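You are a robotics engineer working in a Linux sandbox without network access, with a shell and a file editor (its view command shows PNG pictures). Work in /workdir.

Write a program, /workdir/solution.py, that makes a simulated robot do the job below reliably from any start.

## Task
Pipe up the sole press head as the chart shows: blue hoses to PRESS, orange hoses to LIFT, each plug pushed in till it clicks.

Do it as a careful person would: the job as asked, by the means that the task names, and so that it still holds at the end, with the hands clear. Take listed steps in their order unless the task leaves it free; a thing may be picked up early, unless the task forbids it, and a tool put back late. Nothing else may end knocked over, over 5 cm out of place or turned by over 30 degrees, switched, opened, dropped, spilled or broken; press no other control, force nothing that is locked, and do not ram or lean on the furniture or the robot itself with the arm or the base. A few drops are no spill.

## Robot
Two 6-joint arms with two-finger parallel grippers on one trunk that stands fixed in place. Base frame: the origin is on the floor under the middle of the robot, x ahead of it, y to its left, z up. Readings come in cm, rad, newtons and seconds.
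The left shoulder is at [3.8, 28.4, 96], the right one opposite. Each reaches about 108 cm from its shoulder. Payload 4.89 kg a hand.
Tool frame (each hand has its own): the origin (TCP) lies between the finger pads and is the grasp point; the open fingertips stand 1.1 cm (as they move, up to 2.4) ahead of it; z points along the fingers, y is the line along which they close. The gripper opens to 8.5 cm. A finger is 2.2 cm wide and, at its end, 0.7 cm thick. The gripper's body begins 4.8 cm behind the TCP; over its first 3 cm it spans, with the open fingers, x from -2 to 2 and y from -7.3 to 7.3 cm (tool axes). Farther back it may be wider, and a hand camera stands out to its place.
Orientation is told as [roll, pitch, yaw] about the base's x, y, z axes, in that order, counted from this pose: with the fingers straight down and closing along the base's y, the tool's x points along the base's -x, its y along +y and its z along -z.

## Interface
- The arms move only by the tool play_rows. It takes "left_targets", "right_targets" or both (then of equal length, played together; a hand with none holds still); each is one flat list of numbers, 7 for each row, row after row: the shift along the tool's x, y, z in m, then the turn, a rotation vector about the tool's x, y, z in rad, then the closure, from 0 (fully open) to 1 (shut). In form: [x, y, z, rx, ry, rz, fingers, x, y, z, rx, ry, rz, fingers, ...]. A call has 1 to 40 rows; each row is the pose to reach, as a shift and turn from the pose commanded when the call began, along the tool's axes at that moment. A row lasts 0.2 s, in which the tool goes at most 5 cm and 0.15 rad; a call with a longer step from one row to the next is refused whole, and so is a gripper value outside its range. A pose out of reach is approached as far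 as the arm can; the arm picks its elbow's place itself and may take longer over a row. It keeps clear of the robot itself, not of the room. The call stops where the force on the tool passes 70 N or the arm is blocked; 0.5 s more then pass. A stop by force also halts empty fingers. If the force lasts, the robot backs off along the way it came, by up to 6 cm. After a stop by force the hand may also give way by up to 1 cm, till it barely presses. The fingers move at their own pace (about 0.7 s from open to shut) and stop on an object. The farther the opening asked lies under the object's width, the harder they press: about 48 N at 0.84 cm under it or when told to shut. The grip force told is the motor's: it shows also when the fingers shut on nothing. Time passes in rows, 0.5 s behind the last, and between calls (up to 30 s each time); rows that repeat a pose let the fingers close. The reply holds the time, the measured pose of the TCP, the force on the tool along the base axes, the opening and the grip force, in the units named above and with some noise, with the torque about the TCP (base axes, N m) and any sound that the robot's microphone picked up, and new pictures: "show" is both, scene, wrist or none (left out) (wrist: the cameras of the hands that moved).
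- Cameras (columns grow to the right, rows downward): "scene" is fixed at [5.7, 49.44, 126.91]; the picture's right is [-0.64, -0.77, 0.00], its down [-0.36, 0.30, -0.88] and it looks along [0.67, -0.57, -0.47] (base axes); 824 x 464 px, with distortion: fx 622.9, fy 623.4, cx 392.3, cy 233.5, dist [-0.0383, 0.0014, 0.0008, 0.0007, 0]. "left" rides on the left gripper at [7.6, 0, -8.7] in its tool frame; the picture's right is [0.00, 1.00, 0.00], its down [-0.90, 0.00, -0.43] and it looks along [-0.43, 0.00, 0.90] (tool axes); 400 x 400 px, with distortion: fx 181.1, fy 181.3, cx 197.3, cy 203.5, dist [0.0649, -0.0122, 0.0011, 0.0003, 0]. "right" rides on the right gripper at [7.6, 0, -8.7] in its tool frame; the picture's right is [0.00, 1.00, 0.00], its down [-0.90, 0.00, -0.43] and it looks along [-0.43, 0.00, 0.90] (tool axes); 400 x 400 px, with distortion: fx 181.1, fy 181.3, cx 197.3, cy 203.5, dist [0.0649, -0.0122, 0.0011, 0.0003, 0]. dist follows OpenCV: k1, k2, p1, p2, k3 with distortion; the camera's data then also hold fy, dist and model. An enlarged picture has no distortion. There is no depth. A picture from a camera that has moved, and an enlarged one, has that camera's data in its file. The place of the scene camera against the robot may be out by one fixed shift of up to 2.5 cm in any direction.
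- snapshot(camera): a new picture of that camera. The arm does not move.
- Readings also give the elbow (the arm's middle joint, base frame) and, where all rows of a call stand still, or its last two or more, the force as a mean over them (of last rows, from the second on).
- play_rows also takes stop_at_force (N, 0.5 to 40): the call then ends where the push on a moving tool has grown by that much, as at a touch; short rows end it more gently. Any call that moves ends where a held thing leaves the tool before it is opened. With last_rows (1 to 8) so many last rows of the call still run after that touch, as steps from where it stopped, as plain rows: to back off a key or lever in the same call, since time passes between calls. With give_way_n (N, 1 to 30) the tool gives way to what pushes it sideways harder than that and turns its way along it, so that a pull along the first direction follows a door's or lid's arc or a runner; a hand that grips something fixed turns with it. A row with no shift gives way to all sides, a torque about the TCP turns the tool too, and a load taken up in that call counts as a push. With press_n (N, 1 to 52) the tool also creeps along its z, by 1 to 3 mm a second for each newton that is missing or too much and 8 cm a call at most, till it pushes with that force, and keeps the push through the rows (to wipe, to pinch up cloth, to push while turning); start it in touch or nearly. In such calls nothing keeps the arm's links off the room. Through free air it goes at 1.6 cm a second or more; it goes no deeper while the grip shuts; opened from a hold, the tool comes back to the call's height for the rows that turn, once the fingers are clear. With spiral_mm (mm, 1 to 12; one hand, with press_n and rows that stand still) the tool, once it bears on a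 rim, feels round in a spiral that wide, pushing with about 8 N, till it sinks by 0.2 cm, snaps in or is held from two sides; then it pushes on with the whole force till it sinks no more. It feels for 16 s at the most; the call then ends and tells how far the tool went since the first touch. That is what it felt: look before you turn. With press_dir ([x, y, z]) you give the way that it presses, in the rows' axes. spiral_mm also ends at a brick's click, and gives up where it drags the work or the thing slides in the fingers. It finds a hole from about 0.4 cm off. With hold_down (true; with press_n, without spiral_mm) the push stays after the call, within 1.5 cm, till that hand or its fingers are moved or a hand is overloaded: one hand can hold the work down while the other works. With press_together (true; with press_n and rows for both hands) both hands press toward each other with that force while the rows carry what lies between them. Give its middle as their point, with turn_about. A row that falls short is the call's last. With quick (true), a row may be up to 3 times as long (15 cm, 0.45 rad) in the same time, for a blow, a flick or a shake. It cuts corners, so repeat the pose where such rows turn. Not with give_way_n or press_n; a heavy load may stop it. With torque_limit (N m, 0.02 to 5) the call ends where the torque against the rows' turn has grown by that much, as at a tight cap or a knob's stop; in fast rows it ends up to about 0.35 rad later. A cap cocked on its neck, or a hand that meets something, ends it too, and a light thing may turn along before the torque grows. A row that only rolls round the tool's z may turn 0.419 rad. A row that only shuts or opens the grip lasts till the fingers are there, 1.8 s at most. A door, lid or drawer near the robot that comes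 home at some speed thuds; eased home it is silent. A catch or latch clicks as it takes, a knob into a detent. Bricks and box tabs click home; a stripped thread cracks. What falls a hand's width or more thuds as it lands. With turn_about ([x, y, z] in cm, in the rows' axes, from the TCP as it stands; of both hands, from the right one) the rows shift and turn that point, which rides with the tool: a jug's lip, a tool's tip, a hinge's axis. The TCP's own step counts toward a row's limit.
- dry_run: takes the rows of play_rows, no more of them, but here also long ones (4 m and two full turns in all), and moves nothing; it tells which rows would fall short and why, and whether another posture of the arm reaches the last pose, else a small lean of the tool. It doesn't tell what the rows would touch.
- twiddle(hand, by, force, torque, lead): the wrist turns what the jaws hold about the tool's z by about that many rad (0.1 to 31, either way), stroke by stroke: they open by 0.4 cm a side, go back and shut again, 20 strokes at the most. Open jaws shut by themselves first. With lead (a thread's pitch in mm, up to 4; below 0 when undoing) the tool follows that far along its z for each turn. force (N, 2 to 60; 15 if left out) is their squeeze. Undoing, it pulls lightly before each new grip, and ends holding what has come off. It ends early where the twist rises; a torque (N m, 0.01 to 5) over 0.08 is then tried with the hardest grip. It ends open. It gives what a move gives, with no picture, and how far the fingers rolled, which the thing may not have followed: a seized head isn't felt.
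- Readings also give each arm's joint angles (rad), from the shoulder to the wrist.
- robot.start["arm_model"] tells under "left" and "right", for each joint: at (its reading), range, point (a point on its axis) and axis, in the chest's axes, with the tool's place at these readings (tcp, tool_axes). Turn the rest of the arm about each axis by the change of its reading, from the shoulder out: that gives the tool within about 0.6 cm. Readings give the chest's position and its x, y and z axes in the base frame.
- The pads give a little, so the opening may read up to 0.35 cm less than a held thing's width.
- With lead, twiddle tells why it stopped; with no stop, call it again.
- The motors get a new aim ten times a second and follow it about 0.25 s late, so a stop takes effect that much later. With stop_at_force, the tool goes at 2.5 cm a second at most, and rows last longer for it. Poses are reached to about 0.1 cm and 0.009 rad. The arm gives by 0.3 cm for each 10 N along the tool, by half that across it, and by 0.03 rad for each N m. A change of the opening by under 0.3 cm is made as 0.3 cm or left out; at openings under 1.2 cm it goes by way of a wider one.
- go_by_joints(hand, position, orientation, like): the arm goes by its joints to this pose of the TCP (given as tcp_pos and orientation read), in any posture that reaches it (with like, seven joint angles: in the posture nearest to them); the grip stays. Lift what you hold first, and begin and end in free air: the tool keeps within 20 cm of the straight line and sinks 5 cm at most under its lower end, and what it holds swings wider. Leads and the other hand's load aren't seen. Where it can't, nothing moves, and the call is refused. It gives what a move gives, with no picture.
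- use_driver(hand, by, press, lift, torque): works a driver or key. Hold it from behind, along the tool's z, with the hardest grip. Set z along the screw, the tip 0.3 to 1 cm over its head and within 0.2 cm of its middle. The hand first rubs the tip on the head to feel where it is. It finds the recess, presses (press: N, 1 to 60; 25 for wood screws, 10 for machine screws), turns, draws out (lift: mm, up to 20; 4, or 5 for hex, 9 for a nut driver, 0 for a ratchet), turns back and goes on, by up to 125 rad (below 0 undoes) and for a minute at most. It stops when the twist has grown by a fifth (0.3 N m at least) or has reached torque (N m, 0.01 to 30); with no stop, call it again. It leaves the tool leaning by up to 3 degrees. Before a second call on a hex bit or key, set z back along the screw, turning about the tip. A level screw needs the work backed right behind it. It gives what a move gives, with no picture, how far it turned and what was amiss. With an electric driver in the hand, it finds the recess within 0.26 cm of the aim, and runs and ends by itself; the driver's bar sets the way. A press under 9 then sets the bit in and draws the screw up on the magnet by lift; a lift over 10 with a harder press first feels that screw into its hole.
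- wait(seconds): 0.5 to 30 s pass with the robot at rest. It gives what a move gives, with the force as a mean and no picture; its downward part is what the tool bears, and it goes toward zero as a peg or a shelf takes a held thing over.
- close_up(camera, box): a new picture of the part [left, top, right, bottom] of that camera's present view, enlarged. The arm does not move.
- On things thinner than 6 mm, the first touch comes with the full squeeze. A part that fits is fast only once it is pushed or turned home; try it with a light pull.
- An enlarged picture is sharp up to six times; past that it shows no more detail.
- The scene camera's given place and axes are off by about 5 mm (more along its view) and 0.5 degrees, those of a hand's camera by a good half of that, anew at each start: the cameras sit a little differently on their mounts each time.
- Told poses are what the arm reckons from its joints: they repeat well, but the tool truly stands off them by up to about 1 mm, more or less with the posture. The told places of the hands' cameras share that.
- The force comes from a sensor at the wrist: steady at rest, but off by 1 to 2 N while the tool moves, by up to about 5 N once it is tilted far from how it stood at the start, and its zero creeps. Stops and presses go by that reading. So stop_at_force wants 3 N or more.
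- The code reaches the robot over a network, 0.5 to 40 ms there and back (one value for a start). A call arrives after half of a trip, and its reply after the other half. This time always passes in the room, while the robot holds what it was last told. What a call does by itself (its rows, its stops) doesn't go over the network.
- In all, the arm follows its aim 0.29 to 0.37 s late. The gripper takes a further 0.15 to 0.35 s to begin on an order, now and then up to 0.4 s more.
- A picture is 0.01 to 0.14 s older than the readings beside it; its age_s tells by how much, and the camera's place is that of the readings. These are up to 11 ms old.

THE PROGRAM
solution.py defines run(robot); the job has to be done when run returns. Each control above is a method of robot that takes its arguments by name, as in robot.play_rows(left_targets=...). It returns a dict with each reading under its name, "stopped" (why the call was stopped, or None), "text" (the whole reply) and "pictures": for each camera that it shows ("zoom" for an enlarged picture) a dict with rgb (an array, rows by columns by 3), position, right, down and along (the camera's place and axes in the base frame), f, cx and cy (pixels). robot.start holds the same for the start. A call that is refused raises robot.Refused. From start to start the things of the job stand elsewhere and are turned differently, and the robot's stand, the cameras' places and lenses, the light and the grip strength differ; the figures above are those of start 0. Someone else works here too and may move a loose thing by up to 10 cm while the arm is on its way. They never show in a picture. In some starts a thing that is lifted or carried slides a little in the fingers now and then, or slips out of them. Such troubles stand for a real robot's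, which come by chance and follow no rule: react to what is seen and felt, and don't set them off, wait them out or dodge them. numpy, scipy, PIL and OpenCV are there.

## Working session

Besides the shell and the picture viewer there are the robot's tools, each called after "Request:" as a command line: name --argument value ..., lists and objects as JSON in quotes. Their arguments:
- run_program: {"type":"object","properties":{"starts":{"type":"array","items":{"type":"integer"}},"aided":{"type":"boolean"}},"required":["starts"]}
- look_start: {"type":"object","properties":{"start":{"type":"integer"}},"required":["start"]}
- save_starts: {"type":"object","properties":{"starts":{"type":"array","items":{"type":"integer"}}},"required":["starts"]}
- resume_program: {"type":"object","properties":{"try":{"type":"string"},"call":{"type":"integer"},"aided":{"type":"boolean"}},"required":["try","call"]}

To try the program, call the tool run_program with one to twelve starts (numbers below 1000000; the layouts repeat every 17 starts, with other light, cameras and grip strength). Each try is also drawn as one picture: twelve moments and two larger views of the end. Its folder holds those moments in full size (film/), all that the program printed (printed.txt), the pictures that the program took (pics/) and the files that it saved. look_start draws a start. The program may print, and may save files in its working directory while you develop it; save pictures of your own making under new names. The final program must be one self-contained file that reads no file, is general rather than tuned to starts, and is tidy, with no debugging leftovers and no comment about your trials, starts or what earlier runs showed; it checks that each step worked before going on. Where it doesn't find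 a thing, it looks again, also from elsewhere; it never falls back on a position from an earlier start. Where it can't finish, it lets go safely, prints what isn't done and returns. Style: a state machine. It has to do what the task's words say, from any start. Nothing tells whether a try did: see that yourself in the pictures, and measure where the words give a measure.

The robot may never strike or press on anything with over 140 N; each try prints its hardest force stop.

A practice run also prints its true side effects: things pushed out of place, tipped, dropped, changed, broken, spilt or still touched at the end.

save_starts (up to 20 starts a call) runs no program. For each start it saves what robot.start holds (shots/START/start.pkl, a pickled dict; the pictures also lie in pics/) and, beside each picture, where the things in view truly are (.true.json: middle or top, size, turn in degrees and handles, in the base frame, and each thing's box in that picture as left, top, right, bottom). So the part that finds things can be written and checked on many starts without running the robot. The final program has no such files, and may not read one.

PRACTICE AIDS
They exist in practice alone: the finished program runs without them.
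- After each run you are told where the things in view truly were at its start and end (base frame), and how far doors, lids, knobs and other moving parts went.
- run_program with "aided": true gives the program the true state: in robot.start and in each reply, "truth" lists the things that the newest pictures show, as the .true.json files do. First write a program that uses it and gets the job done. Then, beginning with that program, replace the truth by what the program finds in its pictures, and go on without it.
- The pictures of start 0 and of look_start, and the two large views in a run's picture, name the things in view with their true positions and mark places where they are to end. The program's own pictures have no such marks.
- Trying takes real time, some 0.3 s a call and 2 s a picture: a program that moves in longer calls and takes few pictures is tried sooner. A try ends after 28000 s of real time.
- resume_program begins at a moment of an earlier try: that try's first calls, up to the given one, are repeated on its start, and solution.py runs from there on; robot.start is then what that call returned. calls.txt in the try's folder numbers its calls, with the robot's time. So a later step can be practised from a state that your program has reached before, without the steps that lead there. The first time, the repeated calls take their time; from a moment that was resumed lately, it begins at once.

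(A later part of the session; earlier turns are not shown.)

```bash
cd /workdir; sed -n 1,420p src/h_job.py
```

```text
# ---------------------------------------------------------------- the job

TROUBLES_ALLOWED = 12


class Job(Body):
    """The state machine: each state is a method that returns the next state, or None at the end."""

    def __init__(self, robot):
        super().__init__(robot)
        self.world = None
        self.todo = []          # links (port, (cylinder, use)) that are still to be made
        self.done = []
        self.link = None        # the link in the making, once both hands hold a plug
        self.plugged = []       # its ends (hand, socket, heading) that are home
        self.colour = None      # the colour of the hose in hand
        self.span = None        # its length from the holder's grip to the farther plug
        self.station = None     # where its free plug is hung to be taken
        self.near = self.left   # the hand on that side
        self.failed_spots = []
        self.troubles = 0
        self.inspections = 0

    def parked(self, hand):
        return Pose([52, hand.side * 36, 110], TOOL_ZERO)

    def heading(self, hand):
        """The way a hand faces when it holds a hose over the station."""
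        return self.near.side * (-55 if hand is self.near else 48)

    # -- finding the head and reading the chart

    def survey(self):
        """Find the head from above."""
        for hand in self.hands:
            hand.opening = 8.5
        for x, y in ((68, 3), (60, -8), (76, 10), (60, 14), (76, -12)):
            self.go({self.left: self.left.eye_at([x, y, 110], leaning(0, 8)), self.right: self.parked(self.right)})
            view = self.look(self.left, [[x - 6, y + 17, 80], [x + 28, y - 23, 80]], tag='over')
            head = find_head(view, np.arange(70, 92, 1.0))
            if head:
                DBG.log('head', head.p)
                self.world = World(head)
                return self.calibrate
        raise Trouble('the press head is not in sight')

    def calibrate(self):
        """Fit each hand's camera, and the head's place as that arm tells it, to the mouths seen from three sides."""
        at = self.world.at
        for hand in self.hands:
            s, shift = hand.side, self.troubles % 3
            views = []
            for eye, R in ((at(6, s * 24, 30), leaning(-s * 80, 32)), (at(0, s * 3, 32), leaning(0, 12)),
                           (at(-12, s * 2, 27), leaning(0, 32))):
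                self.go({hand: hand.eye_at(eye + shift, R), self.other(hand): self.parked(self.other(hand))})
                views.append(self.look(hand, self.world.head.world(MOUTHS), 1.5, tag='cal'))
            hand.head = self.world.head
            for within in (0.9, 0.4):
                sightings = []
                for view in views:
                    view.pose = view.told @ hand.fix
                    pixels = [find_mouth(view, mouth, within) for mouth in hand.head.world(MOUTHS)]
                    seen = [i for i, pixel in enumerate(pixels) if pixel is not None]
                    if len(seen) < 4:
                        return self.again(self.survey, 'too few mouths are in sight')
                    sightings.append((view, MOUTHS[seen], np.array([pixels[i] for i in seen])))
                hand.head, hand.fix, miss = adjust(hand.head, sightings)
            DBG.log('cal', hand.name, [len(x[1]) for x in sightings], hand.head.p, hand.fix.p, np.degrees(turn_vector(hand.fix.R)), miss * 1000)
            if miss > 0.002:
                return self.again(self.survey, 'the mouths do not fit the head')
        self.world = World(self.left.head.toward(self.right.head, 0.5))
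        return self.read_chart

    def read_chart(self):
        """Read from the chart's list which port goes to which cylinder, and in which colour."""
        at = self.world.at
        sightings = []
        for hand, y, height in ((self.right, -12, 36), (self.left, 12, 36), (self.right, -22, 30), (self.left, 22, 30),
                                (self.right, 0, 42), (self.left, 0, 28)):
            other = self.other(hand)
            self.go({hand: hand.eye_at(at(2, y, height), leaning(0, 52)), other: self.parked(other)})
            view = self.look(hand, [at(40, 26, 10), at(40, -30, 10)], tag='chart')
            tiles = find_tiles(view)
            if not tiles:
                continue
            found = [locate_chart([earlier, (view, tiles)]) for earlier in sightings]
            sightings.append((view, tiles))
            for chart, pitch in filter(None, found):
                view = self.look(hand, chart.world(np.array([[0, 0, 0], [1.5, 5, 0]]) * pitch), 2.5, tag='list')
                links = [(row + 1, (read_letter(view, chart, pitch, row), USE_OF[tiles[row][1]])) for row in range(6)]
                DBG.log('chart', chart.p, links)
                if {inlet for _, inlet in links} == set(SOCKETS) - set(range(1, 7)):
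                    self.world.add_chart(chart, pitch)
                    self.todo, self.troubles = links, 0
                    self.go({hand: self.parked(hand)})
                    return self.find
        raise Trouble('the chart cannot be read')

    # -- picking a hose off the bench

    def grasps(self, hand, spot, room):
        """(cost, tool pose, opening) of the ways to take a spot."""
        opening = min(3.2, 2 * (room - 0.9))
        if opening < (2.3 if spot.thick else 1.3):
            return
        out = unit((spot.place - hand.arm.base) * [1, 1, 0])
        failures = sum(np.linalg.norm(spot.place - place) < 1.5 for place in self.failed_spots)
        for lean, sign in itertools.product((0, 8, 15, 22, 32, 42), (-1, 1)):
            R = axes(-UP + math.tan(math.radians(lean)) * out, sign * spot.way)
            roll = abs(R[2, 1])
            if roll > (0.38 if spot.thick else 0.12):
                continue
            low = roll * (opening / 2 + 0.7) + abs(R[2, 0]) * 1.1
            tip = spot.place + R[:, 2] * (self.world.bench + low - spot.place[2]) / R[2, 2]
            pose = Pose(tip - FINGER_CORNER[2] * R[:, 2], R)
            if not all(hand.arm.reaches(p) for p in (pose, pose.shifted(-9 * R[:, 2]))):
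                continue
            if self.world.clearance(pose, opening) < 0.5:
                continue
            cost = (12 * spot.doubt + 0.8 * (HOSE_LENGTH - spot.length) + 3 * (not spot.thick) + 0.15 * lean + 8 * roll
                    + (sign > 0) + 2 * (3.2 - opening) + 15 * failures)
            yield cost, pose, opening

    def options(self, hand, bench, colours):
        """(cost, hand, spot, tool pose, opening) of all the ways to take a hose that lies on a stretch of bench."""
        return [(cost, hand, spot, pose, opening) for colour in colours for spot in bench.spots(colour)
                for cost, pose, opening in self.grasps(hand, spot, bench.room(spot))]

    def find(self):
        """Look over the bench on both sides and choose the hose that is easiest to take."""
        if not self.todo:
            return self.inspect
        if len(self.done) >= DBG.limit: return None
        self.link, self.plugged = None, []
        colours = {COLOUR_OF[use] for _, (_, use) in self.todo}
        at = self.world.at
        options = []
        for hand in self.hands:
            hand.opening = 8.5
        for enough, x, y in ((10, -3, 34), (16, 11, 34), (math.inf, 4, 46), (math.inf, 18, 26), (math.inf, -10, 24)):
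            self.go({hand: hand.eye_at(at(x, hand.side * y, 36), leaning(0, 14)) for hand in self.hands})
            for hand in self.hands:
                s = hand.side
                view = self.look(hand, [at(x - 7, s * (y - 19), 0), at(x + 32, s * y, 0), at(x - 7, s * (y + 19), 0)], tag='bench')
                options += self.options(hand, Bench(view, at(x + 14, s * y, 0), 25, self.world.hidden), colours)
            if options and min(option[0] for option in options) < enough:
                cost, self.near, self.spot, self.grasp, self.near.opening = min(options, key=lambda option: option[0])
                DBG.log('pick', self.spot.colour, self.near.name, cost, self.spot.place, self.spot.thick, self.spot.length, self.grasp.R[:, 2])
                return self.pick
        self.troubles += TROUBLES_ALLOWED // 3
        raise Trouble('no hose is in sight and in reach')

    def pick(self):
        """Look again from close by, then pinch the hose off the bench."""
        hand, spot = self.near, self.spot
        high = Pose(hand.aim.p, self.grasp.R)
        self.move({hand: hand.way_to(high) + [self.grasp.shifted(-9 * self.grasp.R[:, 2])],
                   self.other(hand): self.parked(self.other(hand))})
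        view = self.look(hand, spot.place, 8, tag='pick')
        bench = Bench(view, spot.place * [1, 1, 0] + self.world.bench * UP, 11, self.world.hidden)
        same = [option for option in self.options(hand, bench, [spot.colour])
                if option[2].thick == spot.thick and np.linalg.norm(option[2].place - spot.place) < 1.5
                and abs(option[3].R[:, 0] @ self.grasp.R[:, 0] - 1) < 0.1]
        DBG.log('  near', [(o[0], o[2].place) for o in same][:3], spot.way)
        if same:
            _, _, _, self.grasp, hand.opening = min(same, key=lambda option: option[0])
        elif not bench.has(spot):
            raise Trouble('the hose is no longer there')
        self.failed_spots.append(spot.place)
        down = self.grasp.R[:, 2]
        self.move({hand: self.grasp.shifted(-2 * down)})
        self.move({hand: self.grasp.shifted(0.6 * down)}, step=0.3, stop_at_force=4)
        DBG.log('  touch', (hand.pose.p - self.grasp.p) @ down, self.reply['stopped'] is not None, hand.force)
        if (hand.pose.p - self.grasp.p) @ down < -0.5:
            raise Trouble('a finger came down on something')
        self.move({hand: hand.pose.shifted(0.15 * UP)})
        self.fingers(hand, 0)
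        DBG.log('  width', hand.width, hand.force)
        if not (1.2 < hand.width < 1.8 if spot.thick else 0.25 < hand.width < 0.9):
            self.fingers(hand, 2.5)
            raise Trouble('the fingers missed the hose')
        hand.holds, hand.flipped = True, self.grasp.R[:, 0] @ spot.way > 0
        self.colour, self.span = spot.colour, spot.length
        self.failed_spots.pop()
        self.station = self.choose_station()
        self.move({hand: hand.aim.shifted(14 * UP - 8 * down * [1, 1, 0])}, step=2.5)
        return self.hang

    def choose_station(self):
        """A place beside the head that both hands reach."""
        far = self.other(self.near)
        for x in range(8, -3, -1):
            station = self.world.at(x, self.near.side * 28, 8)
            if far.arm.reaches(Pose(station, leaning(self.heading(far), SLANT - 4)), 6):
                break
        return station

    # -- passing the hose between the hands

    def hanging(self, hand, drop):
        """The tool pose at which a hose drops so far from a hand to the station, curving away from that hand."""
        way = level(self.near.side * (-55 if hand is self.near else 70))
        roll = turn([0, 0, math.pi * hand.flipped])
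        for tilt in range(15, 60, 5):
            pose = Pose(self.station - 7 * way + drop * UP, leaning(self.heading(hand), tilt) @ roll)
            if hand.arm.reaches(pose):
                break
        return pose

    def hang(self):
        """Lift the hose clear with the one hand that holds it, and let it hang over the station."""
        hand = next(hand for hand in self.hands if hand.holds)
        goal = self.hanging(hand, self.span - (6 if hand.plug else 2.5))
        height = max(goal.p[2], self.world.bench + 32) + 12 * self.world.over_head(hand.aim.p)
        for part in np.arange(0, 1.01, 0.1):
            lifted = Pose(hand.aim.toward(goal, part).p * [1, 1, 0] + height * UP, hand.aim.R)
            if hand.arm.reaches(lifted):
                break
        over = Pose(goal.p * [1, 1, 0] + height * UP, goal.R)
        over = over if hand.arm.reaches(over) else goal
        self.move({hand: [lifted, *hand.way_to(over, lifted), goal]}, step=2.5)
        return self.take

    def sight_plug(self, hand, heading, margin):
        """The lowest plug that hangs at rest near the station, with the two views that show it, or None."""
        views = []
        for aside, height in ((7, 14), (-7, 14), (6, 17), (-6, 11)):
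            eye = self.station - 20 * level(heading) + aside * level(heading + 90) * self.near.side + height * UP
            self.go({hand: hand.eye_at(eye, leaning(heading, 45))})
            if not views:
                self.wait(2.0)
            views = views[-1:] + [self.look(hand, self.station, margin, tag='hang')]
            plugs = find_plugs(views, self.colour, self.station, margin + 4) if len(views) > 1 else []
            if len(views) > 1: DBG.log('hang', hand.name, self.station, [(p.p - self.station, p.R[:, 2], m) for p, m in plugs])
            plugs = [plug for plug, _ in plugs if plug.p[2] > self.world.bench + 2]
            if plugs:
                return min(plugs, key=lambda plug: plug.p[2]), views
        return None

    def grip_on(self, hand, plug, heading):
        """The tool pose that takes a hanging plug clear of its hose and nearest to a heading, or None."""
        hose = plug.world([0, 0, -4]) + np.arange(0, 20)[:, None] * UP
        balls = hand_balls(hand.opening)
        balls = balls[balls[:, 2] < -6]
        for aside in (0, 15, -15, 30, -30, 50, -50, 70, -70):
            R = axes(plug.R[:, 2], -level(heading)) @ turn([0, 0, math.radians(aside)])
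            pose = Pose(plug.p, R) @ GRIP.inverse()
            gaps = np.linalg.norm(pose.local(hose)[:, None] - balls[:, :3], axis=2) - balls[:, 3]
            if (gaps.min() > 1.2 and self.world.clearance(pose, hand.opening) > 0.5
                    and all(hand.arm.reaches(pose.shifted(back * R[:, 0])) for back in (0, 9))):
                return pose
        return None

    def take(self):
        """Take the hanging plug with the free hand, in the grip that plugs it in."""
        holder = next(hand for hand in self.hands if hand.holds)
        hand = self.other(holder)
        heading = self.near.side * (-20 if hand is self.near else 48)
        hand.opening = 4.5
        for attempt in range(4):
            plug, views = self.sight_plug(hand, heading, 13 + 3 * attempt) or (None, None)
            off = plug.p - self.station if plug else np.array([0, 0, (-5, 10, -5, 0)[attempt]])
            grip = plug and np.linalg.norm(off[:2]) < 7 and -3 < off[2] < 8 and self.grip_on(hand, plug, heading)
            if grip:
                break
            shifts = [-off * [part, part, 1] + 2 * attempt * UP * (plug is not None) for part in (1, 0.7, 0.4, 0)]
            shifts = [shift for shift in shifts if holder.arm.reaches(holder.aim.shifted(shift))]
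            if shifts:
                self.move({holder: holder.aim.shifted(shifts[0])}, step=1.0)
        else:
            self.lay_down()
            raise Trouble('the hanging plug cannot be taken')
        back = (grip @ GRIP).R[:, 0]
        self.move({hand: hand.way_to(grip.shifted(9 * back + 2 * UP)) + [grip.shifted(5 * back + UP)]})
        for _ in range(3):
            better, match = fit_plug(views + [self.look(hand, plug.p, 3.5, tag='pre')], self.colour, plug)
            DBG.log('  pre', better.p - plug.p, better.R[:, 2], match, 'tilt', angle(grip.R[:, 2], -UP), 'aside', angle(back * [1, 1, 0], -level(heading)))
            if match > 0.35:
                break
            self.wait(1.3)
        else:
            raise Trouble('the hanging plug does not keep still')
        self.move({hand: Pose(better.p, axes(better.R[:, 2], back)) @ GRIP.inverse()}, step=1.5)
        self.look(hand, better.p, 3.5, tag='at')
        self.fingers(hand, 0)
        if not 1.2 < hand.width < 1.8:
            self.fingers(hand, 4.5)
            raise Trouble('the fingers missed the plug')
        hand.holds, hand.flipped, hand.plug = True, False, GRIP
        self.look(hand, better.p, 3.5, tag='held'); DBG.gauge(self, hand, None)
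        DBG.log('  drop', holder.pose.p - better.p)
        if not holder.plug:
            self.span = min(np.linalg.norm(holder.pose.p - better.p) + 2, HOSE_LENGTH)
        return self.carry if holder.plug else self.pass_over

    def pass_over(self):
        """One hand lifts its plug; the other lowers its end to where it will hang, and lets go."""
        keeper = max(self.hands, key=lambda hand: (hand.plug is not None, hand is not self.near))
        old = self.other(keeper)
        heading = self.heading(old)
        span = self.span
        high = self.hanging(keeper, span - 6)
        aside = Pose(self.station - 13 * level(heading) + 0.4 * span * UP, old.aim.R)
        low = Pose(self.station - (2 + (HOSE_LENGTH - span) / 3) * level(heading) + 5 * UP,
                   leaning(heading, 60) @ turn([0, 0, math.pi * old.flipped]))
        first = Pose(aside.p * [1, 1, 0] + min(old.aim.p[2], self.station[2] + span - 12) * UP, old.aim.R)
        self.move({old: [first, aside, low], keeper: [keeper.aim.shifted(3 * UP), high]}, step=2.5)
        DBG.scene(self, 'pass')
        self.fingers(old, 4.5)
        self.span = HOSE_LENGTH
        self.move({old: old.aim.shifted(-7 * old.aim.R[:, 2])})
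        return self.hang if span < HOSE_LENGTH - 3 else self.take

    def lay_down(self):
        """Lower the hose to the bench at the station and let it go."""
        holders = [hand for hand in self.hands if hand.holds]
        if holders and not self.plugged:
            self.move({hand: Pose(self.station - 6 * level(self.heading(hand)) * (len(holders) - 1) - UP, hand.aim.R)
                       for hand in holders}, step=2)
        for hand in holders:
            self.fingers(hand, 4.5)

    # -- plugging in

    def ends(self, link):
        """(hand, socket, heading) for both ends of a link: the cylinder's from the side, the port from the front."""
        port, inlet = link
        side = SOCKETS[inlet][1] or -SOCKETS[port][1]
        outer = self.left if side > 0 else self.right
        return [(outer, inlet, -90 * outer.side), (self.other(outer), port, 10 * outer.side)]

    def over(self, hand, socket, heading, height):
        """The tool pose that holds the hand's plug upright with its tip at a height over a mouth."""
        return hand.holding(hand.head.world(SOCKETS[socket]) + (height + TIP[2]) * UP, heading)

    def tip(self, hand, socket):
        """Where the tip of a hand's plug is, from a mouth."""
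        return (hand.pose @ hand.plug).world(TIP) - hand.head.world(SOCKETS[socket])

    def side_by_side(self, apart):
        """Poses of both hands at the same height over the station."""
        across = level(self.near.side * 85) * apart / 2
        return {hand: hand.holding(self.station + 20 * UP + (across if hand is self.near else -across), self.heading(hand))
                for hand in self.hands}

    def gauging(self):
        """Poses of both hands in which the next plug is over its socket, and the other hand sees it from the side."""
        (outer, inlet, heading), (inner, port, inner_heading) = self.ends(self.link)
        if self.plugged:
            held = self.over(inner, port, inner_heading, 11)
            sight = -80 * outer.side
            eye = (held @ inner.plug).p - 23 * level(sight) + UP
            return {inner: held, outer: outer.eye_at(eye, leaning(sight, 55))}
        held = self.over(outer, inlet, heading, 14)
        place = (held @ outer.plug).p + 15 * level(-135 * outer.side)
        return {outer: held, inner: inner.holding(place, -5 * outer.side)}

    def carry(self):
        """Choose the hose's link, the middle cylinder's first, and bring both plugs over the head."""
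        links = [link for link in self.todo if COLOUR_OF[link[1][1]] == self.colour]
        self.link = min(links, key=lambda link: (abs(SOCKETS[link[1]][1]), self.near.side * SOCKETS[link[1]][1]))
        DBG.log('link', self.link)
        ways = {hand: [pose.shifted(3 * UP)] for hand, pose in self.gauging().items()}
        lower, upper = sorted(self.hands, key=lambda hand: hand.aim.p[2])
        if upper.aim.p[2] > lower.aim.p[2] + 12:
            level_poses = self.side_by_side(18)
            away = level(self.heading(lower)) * -8 + 6 * UP
            ways[lower][:0] = [lower.aim.shifted(away), level_poses[lower]]
            ways[upper][:0] = [upper.aim, level_poses[upper]]
        self.move(ways, step=2.5)
        return self.gauge

    def gauge(self):
        """Measure with the other hand's camera how the next plug sits in the fingers."""
        hand = self.ends(self.link)[len(self.plugged)][0]
        other = self.other(hand)
        if not other.holds:
            other.opening = 8.5
        for shift in (0, 2.5, -2.5):
            poses = self.gauging()
            self.go({hand: poses[hand].shifted(abs(shift) * UP), other: poses[other].shifted(shift * UP)}, step=2.5)
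            tool = other.head @ hand.head.inverse() @ hand.pose
            view = self.look(other, (tool @ GRIP).world([0, 0, 0.5]), 4, tag='side')
            plug = gauge_plug(view, self.colour, tool, hand.width)
            DBG.gauge(self, hand, plug, tool)
            if plug:
                corner = plug.local(FINGER_CORNER)
                if -0.7 < corner[2] < 2.0 and abs(corner[0]) < 1.4 and -22 < angle(plug.R[:, 2], UP) - SLANT < 15:
                    hand.plug = plug
                    return self.enter
        hand.plug = None
        raise Trouble('a plug sits badly in the fingers')

    def enter(self):
        """Set the next plug's stem into its mouth."""
        hand, socket, heading = self.ends(self.link)[len(self.plugged)]
        other = self.other(hand)
        ahead, aside = ((0, 0), (0, 0), (0.3, 0), (-0.3, 0), (0, 0.25), (0, -0.25))[self.troubles % 6]
        off = ahead * level(heading) + aside * level(heading + 90)
        if other.holds:
            clear = Pose(other.aim.p * [1, 1, 0] + (self.world.head.p[2] + 17) * UP, other.aim.R)
        else:
            clear = other.aim.shifted(-4 * other.aim.R[:, 2] + 4 * UP)
        self.move({hand: [self.over(hand, socket, heading, height) for height in (8, 2)], other: clear}, step=2)
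        self.move({hand: self.over(hand, socket, heading, 0.7).shifted(off)}, step=0.7)
        self.look(hand, hand.head.world(SOCKETS[socket]) + 2 * UP, 3.5, tag='hover'); DBG.gauge(self, hand, None)
        self.rest_force = hand.force
        self.move({hand: self.over(hand, socket, heading, -1.0).shifted(off)}, step=0.2, stop_at_force=6)
        DBG.log('enter', hand.name, socket, 'down', self.tip(hand, socket), hand.force - self.rest_force)
        if self.tip(hand, socket)[2] > -0.3:
            way = [float(v) for v in hand.aim.R.T @ -UP]
            self.play({hand: [hand.aim] * 2}, press_n=8, spiral_mm=4, press_dir=way)
            DBG.log('  spiral', self.tip(hand, socket), hand.force - self.rest_force, self.reply['stopped'], self.reply['t'])
        tip = self.tip(hand, socket)
        if -1.25 < tip[2] < -0.3 and np.linalg.norm(tip[:2]) < 0.75:
            return self.push
        self.look(hand, hand.head.world(SOCKETS[socket]) + 2 * UP, 3.5, tag='missed')
        self.draw_out(hand)
        raise Trouble(f'the plug does not find socket {socket}')
```

```bash
cd /workdir; sed -n 421,900p src/h_job.py
```

```text
    def draw_out(self, hand):
        """Lift a plug straight up out of its socket, in steps that take up the load slowly."""
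        start = hand.pose
        for rise in np.arange(0, 6.1, 0.75):
            self.play({hand: [start.shifted(rise * UP)]}, loaded=True)
            if hand.pose.p[2] > start.p[2] + 2.5:
                break
        hand.aim = hand.pose

    def push(self):
        """Push the entered plug down in small steps till it clicks, and rock it where it binds."""
        hand, socket, heading = end = self.ends(self.link)[len(self.plugged)]
        since = len(self.sounds) - 2
        if hand.plug.local(FINGER_CORNER)[2] > 1.2 and not self.heard('snap', since):
            depth = self.tip(hand, socket)[2]
            self.fingers(hand, 2.2)
            self.close_on(hand, socket, heading, depth)
        home = hand.pose.p
        rocks = [(30, 4), (30, -8), (30, 4), (39, -8), (39, 16), (39, -8), (47, 5), (47, -10), (47, 5)]
        for _ in range(28):
            force = hand.force - self.rest_force
            if self.heard('snap', since) or not rocks or self.tip(hand, socket)[2] < -STEM - 0.8:
                break
            aim = hand.aim.shifted((0.7 * (home - hand.pose.p) + 0.015 * force) * [1, 1, 0])
            if force[2] < rocks[0][0]:
                self.play({hand: [aim.shifted(-0.45 * UP)]}, loaded=True)
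            else:
                stem = hand.plug @ Pose(TIP - [0, 0, 0.5], np.eye(3))
                rocked = aim @ stem @ Pose(np.zeros(3), turn([0, math.radians(rocks.pop(0)[1]), 0])) @ stem.inverse()
                home = home + rocked.p - aim.p
                self.play({hand: [aim.toward(rocked, (i + 1) / 4) for i in range(4)]}, loaded=True)
            DBG.log('  push', self.tip(hand, socket), hand.force - self.rest_force, hand.width, len(rocks))
        self.move({hand: hand.pose}, loaded=True)
        if self.heard('snap', since):
            self.plugged.append(end)
            return self.let_go
        self.look(hand, hand.head.world(SOCKETS[socket]) + 2 * UP, 3.5, tag='nosnap'); DBG.gauge(self, hand, None)
        self.draw_out(hand)
        raise Trouble(f'the plug does not click in socket {socket}')

    def close_on(self, hand, socket, heading, depth):
        """Grip the plug that stands in a socket with its tip at a depth."""
        if not self.move({hand: self.over(hand, socket, heading, depth)}, step=0.5, stop_at_force=8):
            raise Trouble(f'the fingers met something at socket {socket}')
        self.fingers(hand, 0)
        if not 1.2 < hand.width < 1.8:
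            self.fingers(hand, 2.8)
            raise Trouble(f'the fingers missed the plug in socket {socket}')
        hand.holds, hand.flipped, hand.plug = True, False, GRIP

    def let_go(self):
        """Leave a plug that is home."""
        hand, _, heading = self.plugged[-1]
        self.fingers(hand, 2.6)
        back = hand.aim.shifted(-3 * level(heading) + 3.5 * UP)
        self.move({hand: [back, back.shifted(-3 * level(heading) + 8 * UP), back.shifted(-6 * level(heading) + 19 * UP)]}, step=2.5)
        DBG.scene(self, 'in')
        if len(self.plugged) == 2:
            self.todo.remove(self.link)
            self.done.append(self.link)
            self.link, self.plugged, self.troubles, self.failed_spots = None, [], 0, []
            self.go({hand: self.parked(hand)})
        return self.gauge if self.plugged else self.find

    def unplug(self):
        """Pull the hose's one plugged end out again, to hang it over the station."""
        hand, socket, heading = self.plugged[0]
        hand.opening = 3.0
        seated = self.over(hand, socket, heading, -STEM)
        back = seated.shifted(-4 * level(heading) + 2 * UP)
        self.move({hand: hand.way_to(back.shifted(20 * UP)) + [back]})
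        self.close_on(hand, socket, heading, -STEM)
        self.draw_out(hand)
        self.plugged, self.span = [], HOSE_LENGTH
        self.near = hand
        self.station = self.choose_station()
        return self.hang

    # -- checking and recovering

    def inspect(self):
        """Look from three sides for a mouth that is bare though it was plugged, and make that link again."""
        at = self.world.at
        bare = []
        for hand, eye, R in ((self.left, at(-12, 2, 32), leaning(0, 30)), (self.left, at(6, 26, 34), leaning(-80, 32)),
                             (self.right, at(6, -26, 34), leaning(80, 32))):
            hand.opening = 8.5
            self.go({hand: hand.eye_at(eye, R), self.other(hand): self.parked(self.other(hand))})
            view = self.look(hand, hand.head.world(MOUTHS), 3, tag='final')
            bare += [socket for socket, mouth in SOCKETS.items() if is_bare(view, hand.head.world(mouth))]
        self.go({hand: self.parked(hand) for hand in self.hands})
        DBG.log('bare', bare)
        self.inspections += 1
        loose = [link for link in self.done if any(bare.count(socket) > 1 for socket in link)]
        if not loose:
            return None
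        self.link = loose[0]
        self.done.remove(self.link)
        self.todo.append(self.link)
        self.colour = COLOUR_OF[self.link[1][1]]
        self.plugged = [end for end in self.ends(self.link) if end[1] not in bare]
        if self.inspections > 3:
            return None
        return self.unplug if self.plugged else self.find

    def again(self, state, trouble):
        """Count a trouble; the state to go on with, unless there have been too many."""
        DBG.log('TROUBLE', trouble, self.troubles, [(h.name, h.holds, h.plug is not None, h.width) for h in self.hands], self.reply.get('t'))
        DBG.scene(self, 'trouble')
        self.trouble = trouble
        self.troubles += 1
        return state if self.troubles < TROUBLES_ALLOWED else self.give_up if self.troubles < TROUBLES_ALLOWED + 4 else None

    def clear_hands(self):
        """Take empty hands away, and lift the ones that hold the hose out of the head."""
        for hand in self.hands:
            hand.aim = hand.pose
            if not hand.holds:
                hand.opening = max(hand.opening, 2.6)
                back = hand.aim.shifted(-6 * hand.aim.R[:, 2])
                self.move({hand: [back, back.shifted(max(104 - back.p[2], 0) * UP)]})
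                self.go({hand: self.parked(hand)})
        low = [hand for hand in self.hands if hand.holds and self.world.over_head(hand.aim.p)]
        if low:
            self.move({hand: Pose(hand.aim.p * [1, 1, 0] + max(hand.aim.p[2], self.world.head.p[2] + 18) * UP, hand.aim.R)
                       for hand in low}, step=2)

    def sort_out(self):
        """After a trouble, go on from who holds what."""
        self.clear_hands()
        holders = [hand for hand in self.hands if hand.holds]
        if not self.todo and not self.done:
            return self.survey
        if self.plugged:
            if holders and holders[0].plug and self.troubles % 6:
                return self.gauge
            self.lay_down()
            self.clear_hands()
            return self.unplug
        if len(holders) < 2:
            return self.hang if holders else self.find
        if any(self.world.over_head(hand.aim.p) for hand in holders):
            if all(hand.plug for hand in holders) and self.troubles % 6:
                return self.carry
            self.move(self.side_by_side(min(18, self.span - 4)), step=2.5)
        return self.carry if all(hand.plug for hand in holders) else self.pass_over

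    def give_up(self):
        """Put the hose down and take the hands away."""
        self.clear_hands()
        self.lay_down()
        self.clear_hands()
        return None

    def report(self):
        if not self.todo and not self.done:
            print(f'Nothing is piped up: {self.trouble}.')
        for port, (cylinder, use) in self.todo:
            print(f'Not done: port {port} to {cylinder} {use}.')


def run(robot):
    job, state = DBG.begin(robot)
    while state:
        DBG.save(job, state)
        try:
            state = state()
        except (Trouble, robot.Refused) as trouble:
            state = job.again(job.sort_out, trouble)
    job.report()
```

```bash
cd /workdir; cat src/d_rig.py src/e_see.py; cat dev/ld.py dev/t3.py dev/t1.py; ls runs
```

```text
# ---------------------------------------------------------------- seeing the press head

# Mouths of the sockets in the head's own frame: its origin is the middle of the row of manifold
# mouths, x runs toward the cylinders and y toward port 1.
SOCKETS = {port: (0.0, 15.4 - 4.4 * port, 0.0) for port in range(1, 7)}
SOCKETS.update({(letter, use): (x, y, 1.6) for letter, y in zip('ABC', (12.0, 0.0, -12.0))
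                for use, x in (('PRESS', 9.0), ('LIFT', 17.5))})
MOUTHS = np.array(list(SOCKETS.values()))
MOUTH_OVER_BENCH = 6.1
COLOUR_OF = {'PRESS': 'blue', 'LIFT': 'orange'}
USE_OF = {colour: use for use, colour in COLOUR_OF.items()}


def flat_grid(middle, half, pitch):
    """Level grid of points around a middle; rows run along x and columns along y."""
    half = np.broadcast_to(half, 2)
    xs, ys = (np.arange(-round(h / pitch), round(h / pitch) + 1) * pitch for h in half)
    return np.stack([*np.meshgrid(xs, ys, indexing='ij'), np.zeros((len(xs), len(ys)))], -1) + middle


def roundness(image, radius, rings):
    """For each pixel, the share of the variation in a disc around it that depends on the radius alone."""
    n = int(radius)
    r = np.hypot(*np.mgrid[-n:n + 1, -n:n + 1])
    kernels = [np.clip(1 - abs(r * rings / radius - i), 0, 1) * np.clip(radius - r, 0, 1) for i in range(rings + 1)]
    disc = sum(kernels)
    image = image - image.mean((0, 1))

    def mean(values, kernel):
        return cv2.filter2D(values, -1, (kernel / kernel.sum()).astype(np.float32))

    level_of_disc = mean(image, disc) ** 2
    between = sum(mean(image, k) ** 2 * (k.sum() / disc.sum()) for k in kernels) - level_of_disc
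    total = mean(image ** 2, disc) - level_of_disc
    return between.sum(-1) / (total.sum(-1) + 60)


def find_mouth(view, guess, within=0.6):
    """The pixel at the centre of the socket mouth near a guessed place, or None."""
    pitch, radius = 0.03, 0.75
    grid = flat_grid(guess, within + radius + 2 * pitch, pitch)
    if not view.shows(flat_grid(guess, 1.0, 1.0)).all():
        return None
    edge = round(radius / pitch) + 1
    score = roundness(view.sample(grid), radius / pitch, 12)[edge:-edge, edge:-edge]
    i, j = np.unravel_index(score.argmax(), score.shape)
    if score[i, j] < 0.5 or not (0 < i < len(score) - 1 and 0 < j < len(score) - 1):
        return None
    offset = [(a - c) / (2 * (a - 2 * b + c)) for a, b, c in (score[i - 1:i + 2, j], score[i, j - 1:j + 2])]
    return view.project(grid[i + edge, j + edge] + pitch * np.array([*offset, 0]))


def is_bare(view, mouth):
    """Whether a view shows the open mouth of a socket."""
    return find_mouth(view, mouth, 0.25) is not None


def find_head(view, heights):
    """The pose of the press head, from the pattern of round mouths in a view from above, or None."""
    pitch = 0.1
    plane = np.mean(heights)
    grid = flat_grid(view.at_height((np.array(view.rgb.shape[1::-1]) - 1) / 2, plane), 32, pitch)
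    score = roundness(view.sample(grid), 0.75 / pitch, 5) * view.shows(grid)
    peaks = np.argwhere((score == ndimage.maximum_filter(score, 15)) & (score > 0.3))
    peaks = sorted(map(tuple, peaks), key=lambda ij: -score[ij])[:40]
    if len(peaks) < 8:
        return None
    pixels = view.project(np.array([grid[ij] for ij in peaks]))
    best, best_count = None, 7.0
    for z in heights:
        spots = np.array([view.at_height(pixel, z + MOUTHS[-1, 2]) for pixel in pixels])
        for a, b in itertools.permutations(spots, 2):
            if abs(np.linalg.norm(a - b) - 12) > 0.4 or angle(a - b, [0, 1, 0]) > 45:
                continue
            R = axes(UP, np.cross(a - b, UP))
            for mouth in itertools.product('AB', COLOUR_OF):
                head = Pose(a - R @ SOCKETS[mouth], R)
                miss = np.linalg.norm(view.project(head.world(MOUTHS))[:, None] - pixels, axis=2).min(1)
                count = np.clip(1 - (miss / view.scale(a) / 0.9) ** 2, 0, 1).sum()
                if count > best_count:
                    best, best_count = head, count
    return best


def adjust(head, sightings):
    """Fit the head's pose and one camera's mount to its sightings (view, points of the head, pixels)."""
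    def unpack(x):
        return Pose(head.p + x[:3], turn(x[3] * UP) @ head.R), Pose(x[4:7], turn(x[7:]))

    def misses(x):
        pose, fix = unpack(x)
        seen = [(view.project(pose.world(points), view.told @ fix) - pixels).ravel() / view.f / 0.0015
                for view, points, pixels in sightings]
        return np.concatenate(seen + [x[4:7] / 0.25, x[7:] / 0.005])

    fit = least_squares(misses, np.zeros(10), loss='soft_l1', x_scale='jac')
    return (*unpack(fit.x), 0.0015 * np.median(abs(fit.fun[:-6])))


# ---------------------------------------------------------------- seeing colours and the chart

def tint(rgb, colour):
    """How much of a hose colour each pixel has, in grey levels."""
    r, g, b = np.moveaxis(rgb, -1, 0)
    return np.minimum(r - g, 1.5 * (g - b)) if colour == 'orange' else b - np.maximum(r, g)


def purity(rgb, colour):
    """The tint as a share of the brightness: about 0.4 on a hose and under 0.15 on the bench."""
    return tint(rgb, colour) / (rgb.max(-1) + 15)


def colour_mask(rgb, colour, least=0.22):
    return (purity(cv2.GaussianBlur(rgb, (0, 0), 0.7), colour) > least).astype(np.uint8)


def disc(diameter):
    size = max(3, int(diameter) | 1)
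    return cv2.getStructuringElement(cv2.MORPH_ELLIPSE, (size, size))


def blobs(mask, least=4):
    """The pixels (column, row) of each connected part of a mask."""
    count, labels, stats, _ = cv2.connectedComponentsWithStats(mask)
    found = []
    for i in range(1, count):
        x, y, w, h, area = stats[i]
        if area >= least:
            found.append(np.argwhere(labels[y:y + h, x:x + w] == i)[:, ::-1] + np.array([x, y], float))
    return found


def long_axis(points):
    """The direction in which points spread most, and their spreads from least to most."""
    values, vectors = np.linalg.eigh(np.cov(points.T))
    return vectors[:, -1], np.sqrt(np.maximum(values, 1e-9))


def find_tiles(view):
    """Pixels and colours of the chart's column of six numbered tiles, top one first, or None."""
    spots = []
    for colour in COLOUR_OF.values():
        mask = cv2.morphologyEx(colour_mask(view.rgb, colour), cv2.MORPH_CLOSE, disc(3))
        for blob in blobs(mask, 40):
            hull = cv2.convexHull(blob.astype(np.float32))
            moments = cv2.moments(hull)
            spread = long_axis(blob)[1]
            if moments['m00'] > 50 and spread[1] < 2 * spread[0]:
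                spots.append((np.array([moments['m10'], moments['m01']]) / moments['m00'], moments['m00'], colour))
    best, best_size = None, 0
    for first, second in itertools.permutations(spots, 2):
        column, step = [first, second], second[0] - first[0]
        if not 1.0 < np.linalg.norm(step) / math.sqrt(first[1]) < 1.8:
            continue
        while len(column) < 6:
            near = min(spots, key=lambda spot: np.linalg.norm(spot[0] - column[-1][0] - step))
            if np.linalg.norm(near[0] - column[-1][0] - step) > 0.2 * np.linalg.norm(step):
                break
            step = near[0] - column[-1][0]
            column.append(near)
        sizes = [spot[1] for spot in column]
        falls = view.ray(first[0])[2] - view.ray(column[-1][0])[2] > 0.1
        if len(column) == 6 and falls and max(sizes) < 2.2 * min(sizes) and sum(sizes) > best_size:
            best, best_size = column, sum(sizes)
    return best and [(pixel, colour) for pixel, _, colour in best]


def locate_chart(sightings):
    """From two (view, tiles): the chart's pose (at the top tile; x right, y down) and the tiles' pitch."""
    found = [crossing([(view.pose.p, view.ray(tiles[i][0])) for view, tiles in sightings]) for i in range(6)]
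    if max(miss for _, miss in found) > 0.6:
        return None
    step, top = np.polyfit(range(6), [point for point, _ in found], 1)
    right = unit(np.cross(UP, step))
    return Pose(top, np.column_stack([right, unit(step), np.cross(right, unit(step))])), np.linalg.norm(step)


def read_letter(view, chart, pitch, row):
    """The letter beside a tile, told by its holes: none in a C, one in an A and two in a B."""
    across, down = np.meshgrid(np.arange(0.35, 1.5, 0.01), np.arange(-0.45, 0.45, 0.01) + row)
    grey = view.sample(chart.world(np.stack([across, down, 0 * down], -1) * pitch)).max(-1)
    grey = cv2.GaussianBlur(grey, (0, 0), 1.0)
    ink = (grey < (np.percentile(grey, 3) + np.percentile(grey, 70)) / 2).astype(np.uint8)
    letters = [blob for blob in blobs(ink, 150) if blob[:, 0].min() > 0 and 25 < np.ptp(blob[:, 1]) < 65]
    if not letters:
        return None
    blob = min(letters, key=lambda b: b[:, 0].min()).astype(int)
    letter = np.zeros_like(ink)
    letter[blob[:, 1], blob[:, 0]] = 1
    holes = blobs((ndimage.binary_fill_holes(letter) & (letter == 0)).astype(np.uint8), 8)
    return {0: 'C', 1: 'A', 2: 'B'}.get(len(holes))

import glob, pickle, sys, time, os
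sys.path.insert(0,'/workdir/dev')
src=''.join(open(f).read() for f in sorted(glob.glob('/workdir/src/[a-z]_*.py')))
HANDS=('left','right')
class DBG:
    raw=None
    @staticmethod
    def log(*a): pass
exec(compile(src,'src','exec'))
np.set_printoptions(precision=2,suppress=True,linewidth=200)
def LD(pat, fix=True):
    out=[]
    for f in sorted(glob.glob('/workdir/runs/'+pat+'.pkl')):
        d=pickle.load(open(f,'rb')); v=View(d['picture'],Pose(*d['fix']) if fix else None); v.blockers=[(Pose(*d['pose']).world(b[:3]),b[3]) for b in hand_balls(d['width']) if b[2]>-8]; v.d=d; v.name=os.path.basename(f)[:-4]; v.hand=d['hand']; out.append(v)
    return out
def show(ims,cols,name='m',sc=1):
    ims=[np.clip(i,0,255).astype(np.uint8) for i in ims]; ims=[np.dstack([i]*3) if i.ndim==2 else i for i in ims]
    H=max(i.shape[0] for i in ims);W=max(i.shape[1] for i in ims)
    ims=[cv2.copyMakeBorder(i,0,H-i.shape[0],0,W-i.shape[1],0) for i in ims]
    while len(ims)%cols: ims.append(ims[0]*0)
    m=np.vstack([np.hstack(ims[i:i+cols]) for i in range(0,len(ims),cols)])
    if sc!=1: m=cv2.resize(m,None,fx=sc,fy=sc,interpolation=cv2.INTER_AREA if sc<1 else cv2.INTER_CUBIC)
    cv2.imwrite(f'/workdir/view/{name}.png',m[...,::-1])
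PLUG_CORNERS = np.array([[.78 * math.cos(k * math.pi / 6), .78 * math.sin(k * math.pi / 6), z] for z in (-1.3, 1.3) for k in range(12)])
def draw(v,plug,im=None,col=(0,255,0)):
    im=np.ascontiguousarray(np.clip(v.rgb,0,255).astype(np.uint8)) if im is None else im
    c=v.project(plug.world(PLUG_CORNERS)); h=cv2.convexHull((c*16).astype(np.int32))
    cv2.polylines(im,[h],True,col,1,cv2.LINE_AA,4)
    t=v.project(plug.world(TIP)); cv2.circle(im,tuple((t*16).astype(int)),32,col,1,cv2.LINE_AA,4)
    return im
from t1 import *
j=job('014_start2'); ims=[]
V=LD('014_start2/d/1[67]?_hang*')
for a,b in ((0,1),(1,2),(2,3),(4,5),(5,6),(8,9),(9,10),(12,13)):
    t=time.time(); f=find_plugs([V[a],V[b]],'orange',j.station,22); print(V[a].name,V[b].name,[(p.p-j.station,p.R[:,2],round(m,2)) for p,m in f],round(time.time()-t,1))
    for p,m in f:
        j.left.opening=4.5; g=j.grip_on(j.left,p,-48); print('   grip', g and (g.R[:,2],g.R[:,1]))
    for v in (V[a],V[b]):
        im=v.rgb
        for p,m in f: im=draw(v,p)
        ims.append(im)
show(ims,6,sc=0.62)
# reach of the gauging / insertion poses
for hx in (68.5,73.5):
  for hy in (-5,5):
   for yaw in (-6,6):
    H=Pose([hx,hy,80.1],turn([0,0,math.radians(yaw)])); j.world=World(H)
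    for h in j.hands: h.head=H; h.plug=GRIP
    for link in ((1,('A','PRESS')),(2,('B','PRESS')),(3,('A','LIFT')),(4,('C','PRESS')),(5,('B','LIFT')),(6,('C','LIFT'))):
        j.link=link
        for pl in ([],[1]):
            j.plugged=pl
            for h,p in j.gauging().items():
                if not all(h.arm.reaches(p.shifted(d*UP)) for d in(-2.5,3)): print(hx,hy,yaw,link,pl,h.name,h.arm.solve(p) and h.arm.solve(p)[:2])
        for h,so,he in j.ends(link):
            p=j.over(h,so,he,-1.4)
            if not h.arm.reaches(p): print('seat',hx,hy,link,h.name)
            if hx==68.5 and hy==5 and yaw==6: print(so, round(j.world.clearance(p,1.4),2), round(min(box_distance(H.local(p.world(b[:3])),x)-b[3] for b in hand_balls(1.4)[12:] for x in HEAD_BOXES),2))
from ld import *
W=lambda p:World(Pose(p,np.eye(3)))
import pickle
class U(pickle.Unpickler):
    def persistent_load(self,k): return None if k=='robot' else globals()[k]
def job(run,call=None):
    f=sorted(glob.glob(f'/workdir/runs/{run}/d/state_*'))[-1]
    return U(open(f,'rb')).load()[0]
if __name__=='__main__':
  j=job('014_start2'); ims=[]
  for v in LD('014_start2/d/0[1357]?_bench*')[:8]+LD('014_start2/d/1[79][59]_bench*')+LD('014_start2/d/133_bench*'):
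    s=1 if v.hand=='left' else -1
    t=time.time(); b=Bench(v,j.world.at(11,s*34,0),25,j.world.hidden); sp=[x for c in ('blue','orange') for x in b.spots(c)]
    im=np.ascontiguousarray((b.rgb*(0.5+0.5*b.seen[...,None])).astype(np.uint8))
    for x in sp:
        p=((x.place-b.grid[0,0])[1::-1]*10); cv2.circle(im,tuple(p.astype(int)),7 if x.thick else 3,[(0,255,0),(255,255,0),0,(255,0,0)][x.doubt],2); cv2.line(im,tuple(p.astype(int)),tuple((p+x.way[1::-1]*12).astype(int)),(0,0,0),1)
    ims.append(im); print(v.name,len(sp),time.time()-t)
  show(ims,4,sc=0.75)
002_start0
003_start0
004_start0
005_start0
006_start0
007_start0
007_start14
007_start2
007_start9
008_start0
009_start0
010_start0
011_start0
012_start0
013_start0
014_start0
014_start2
```

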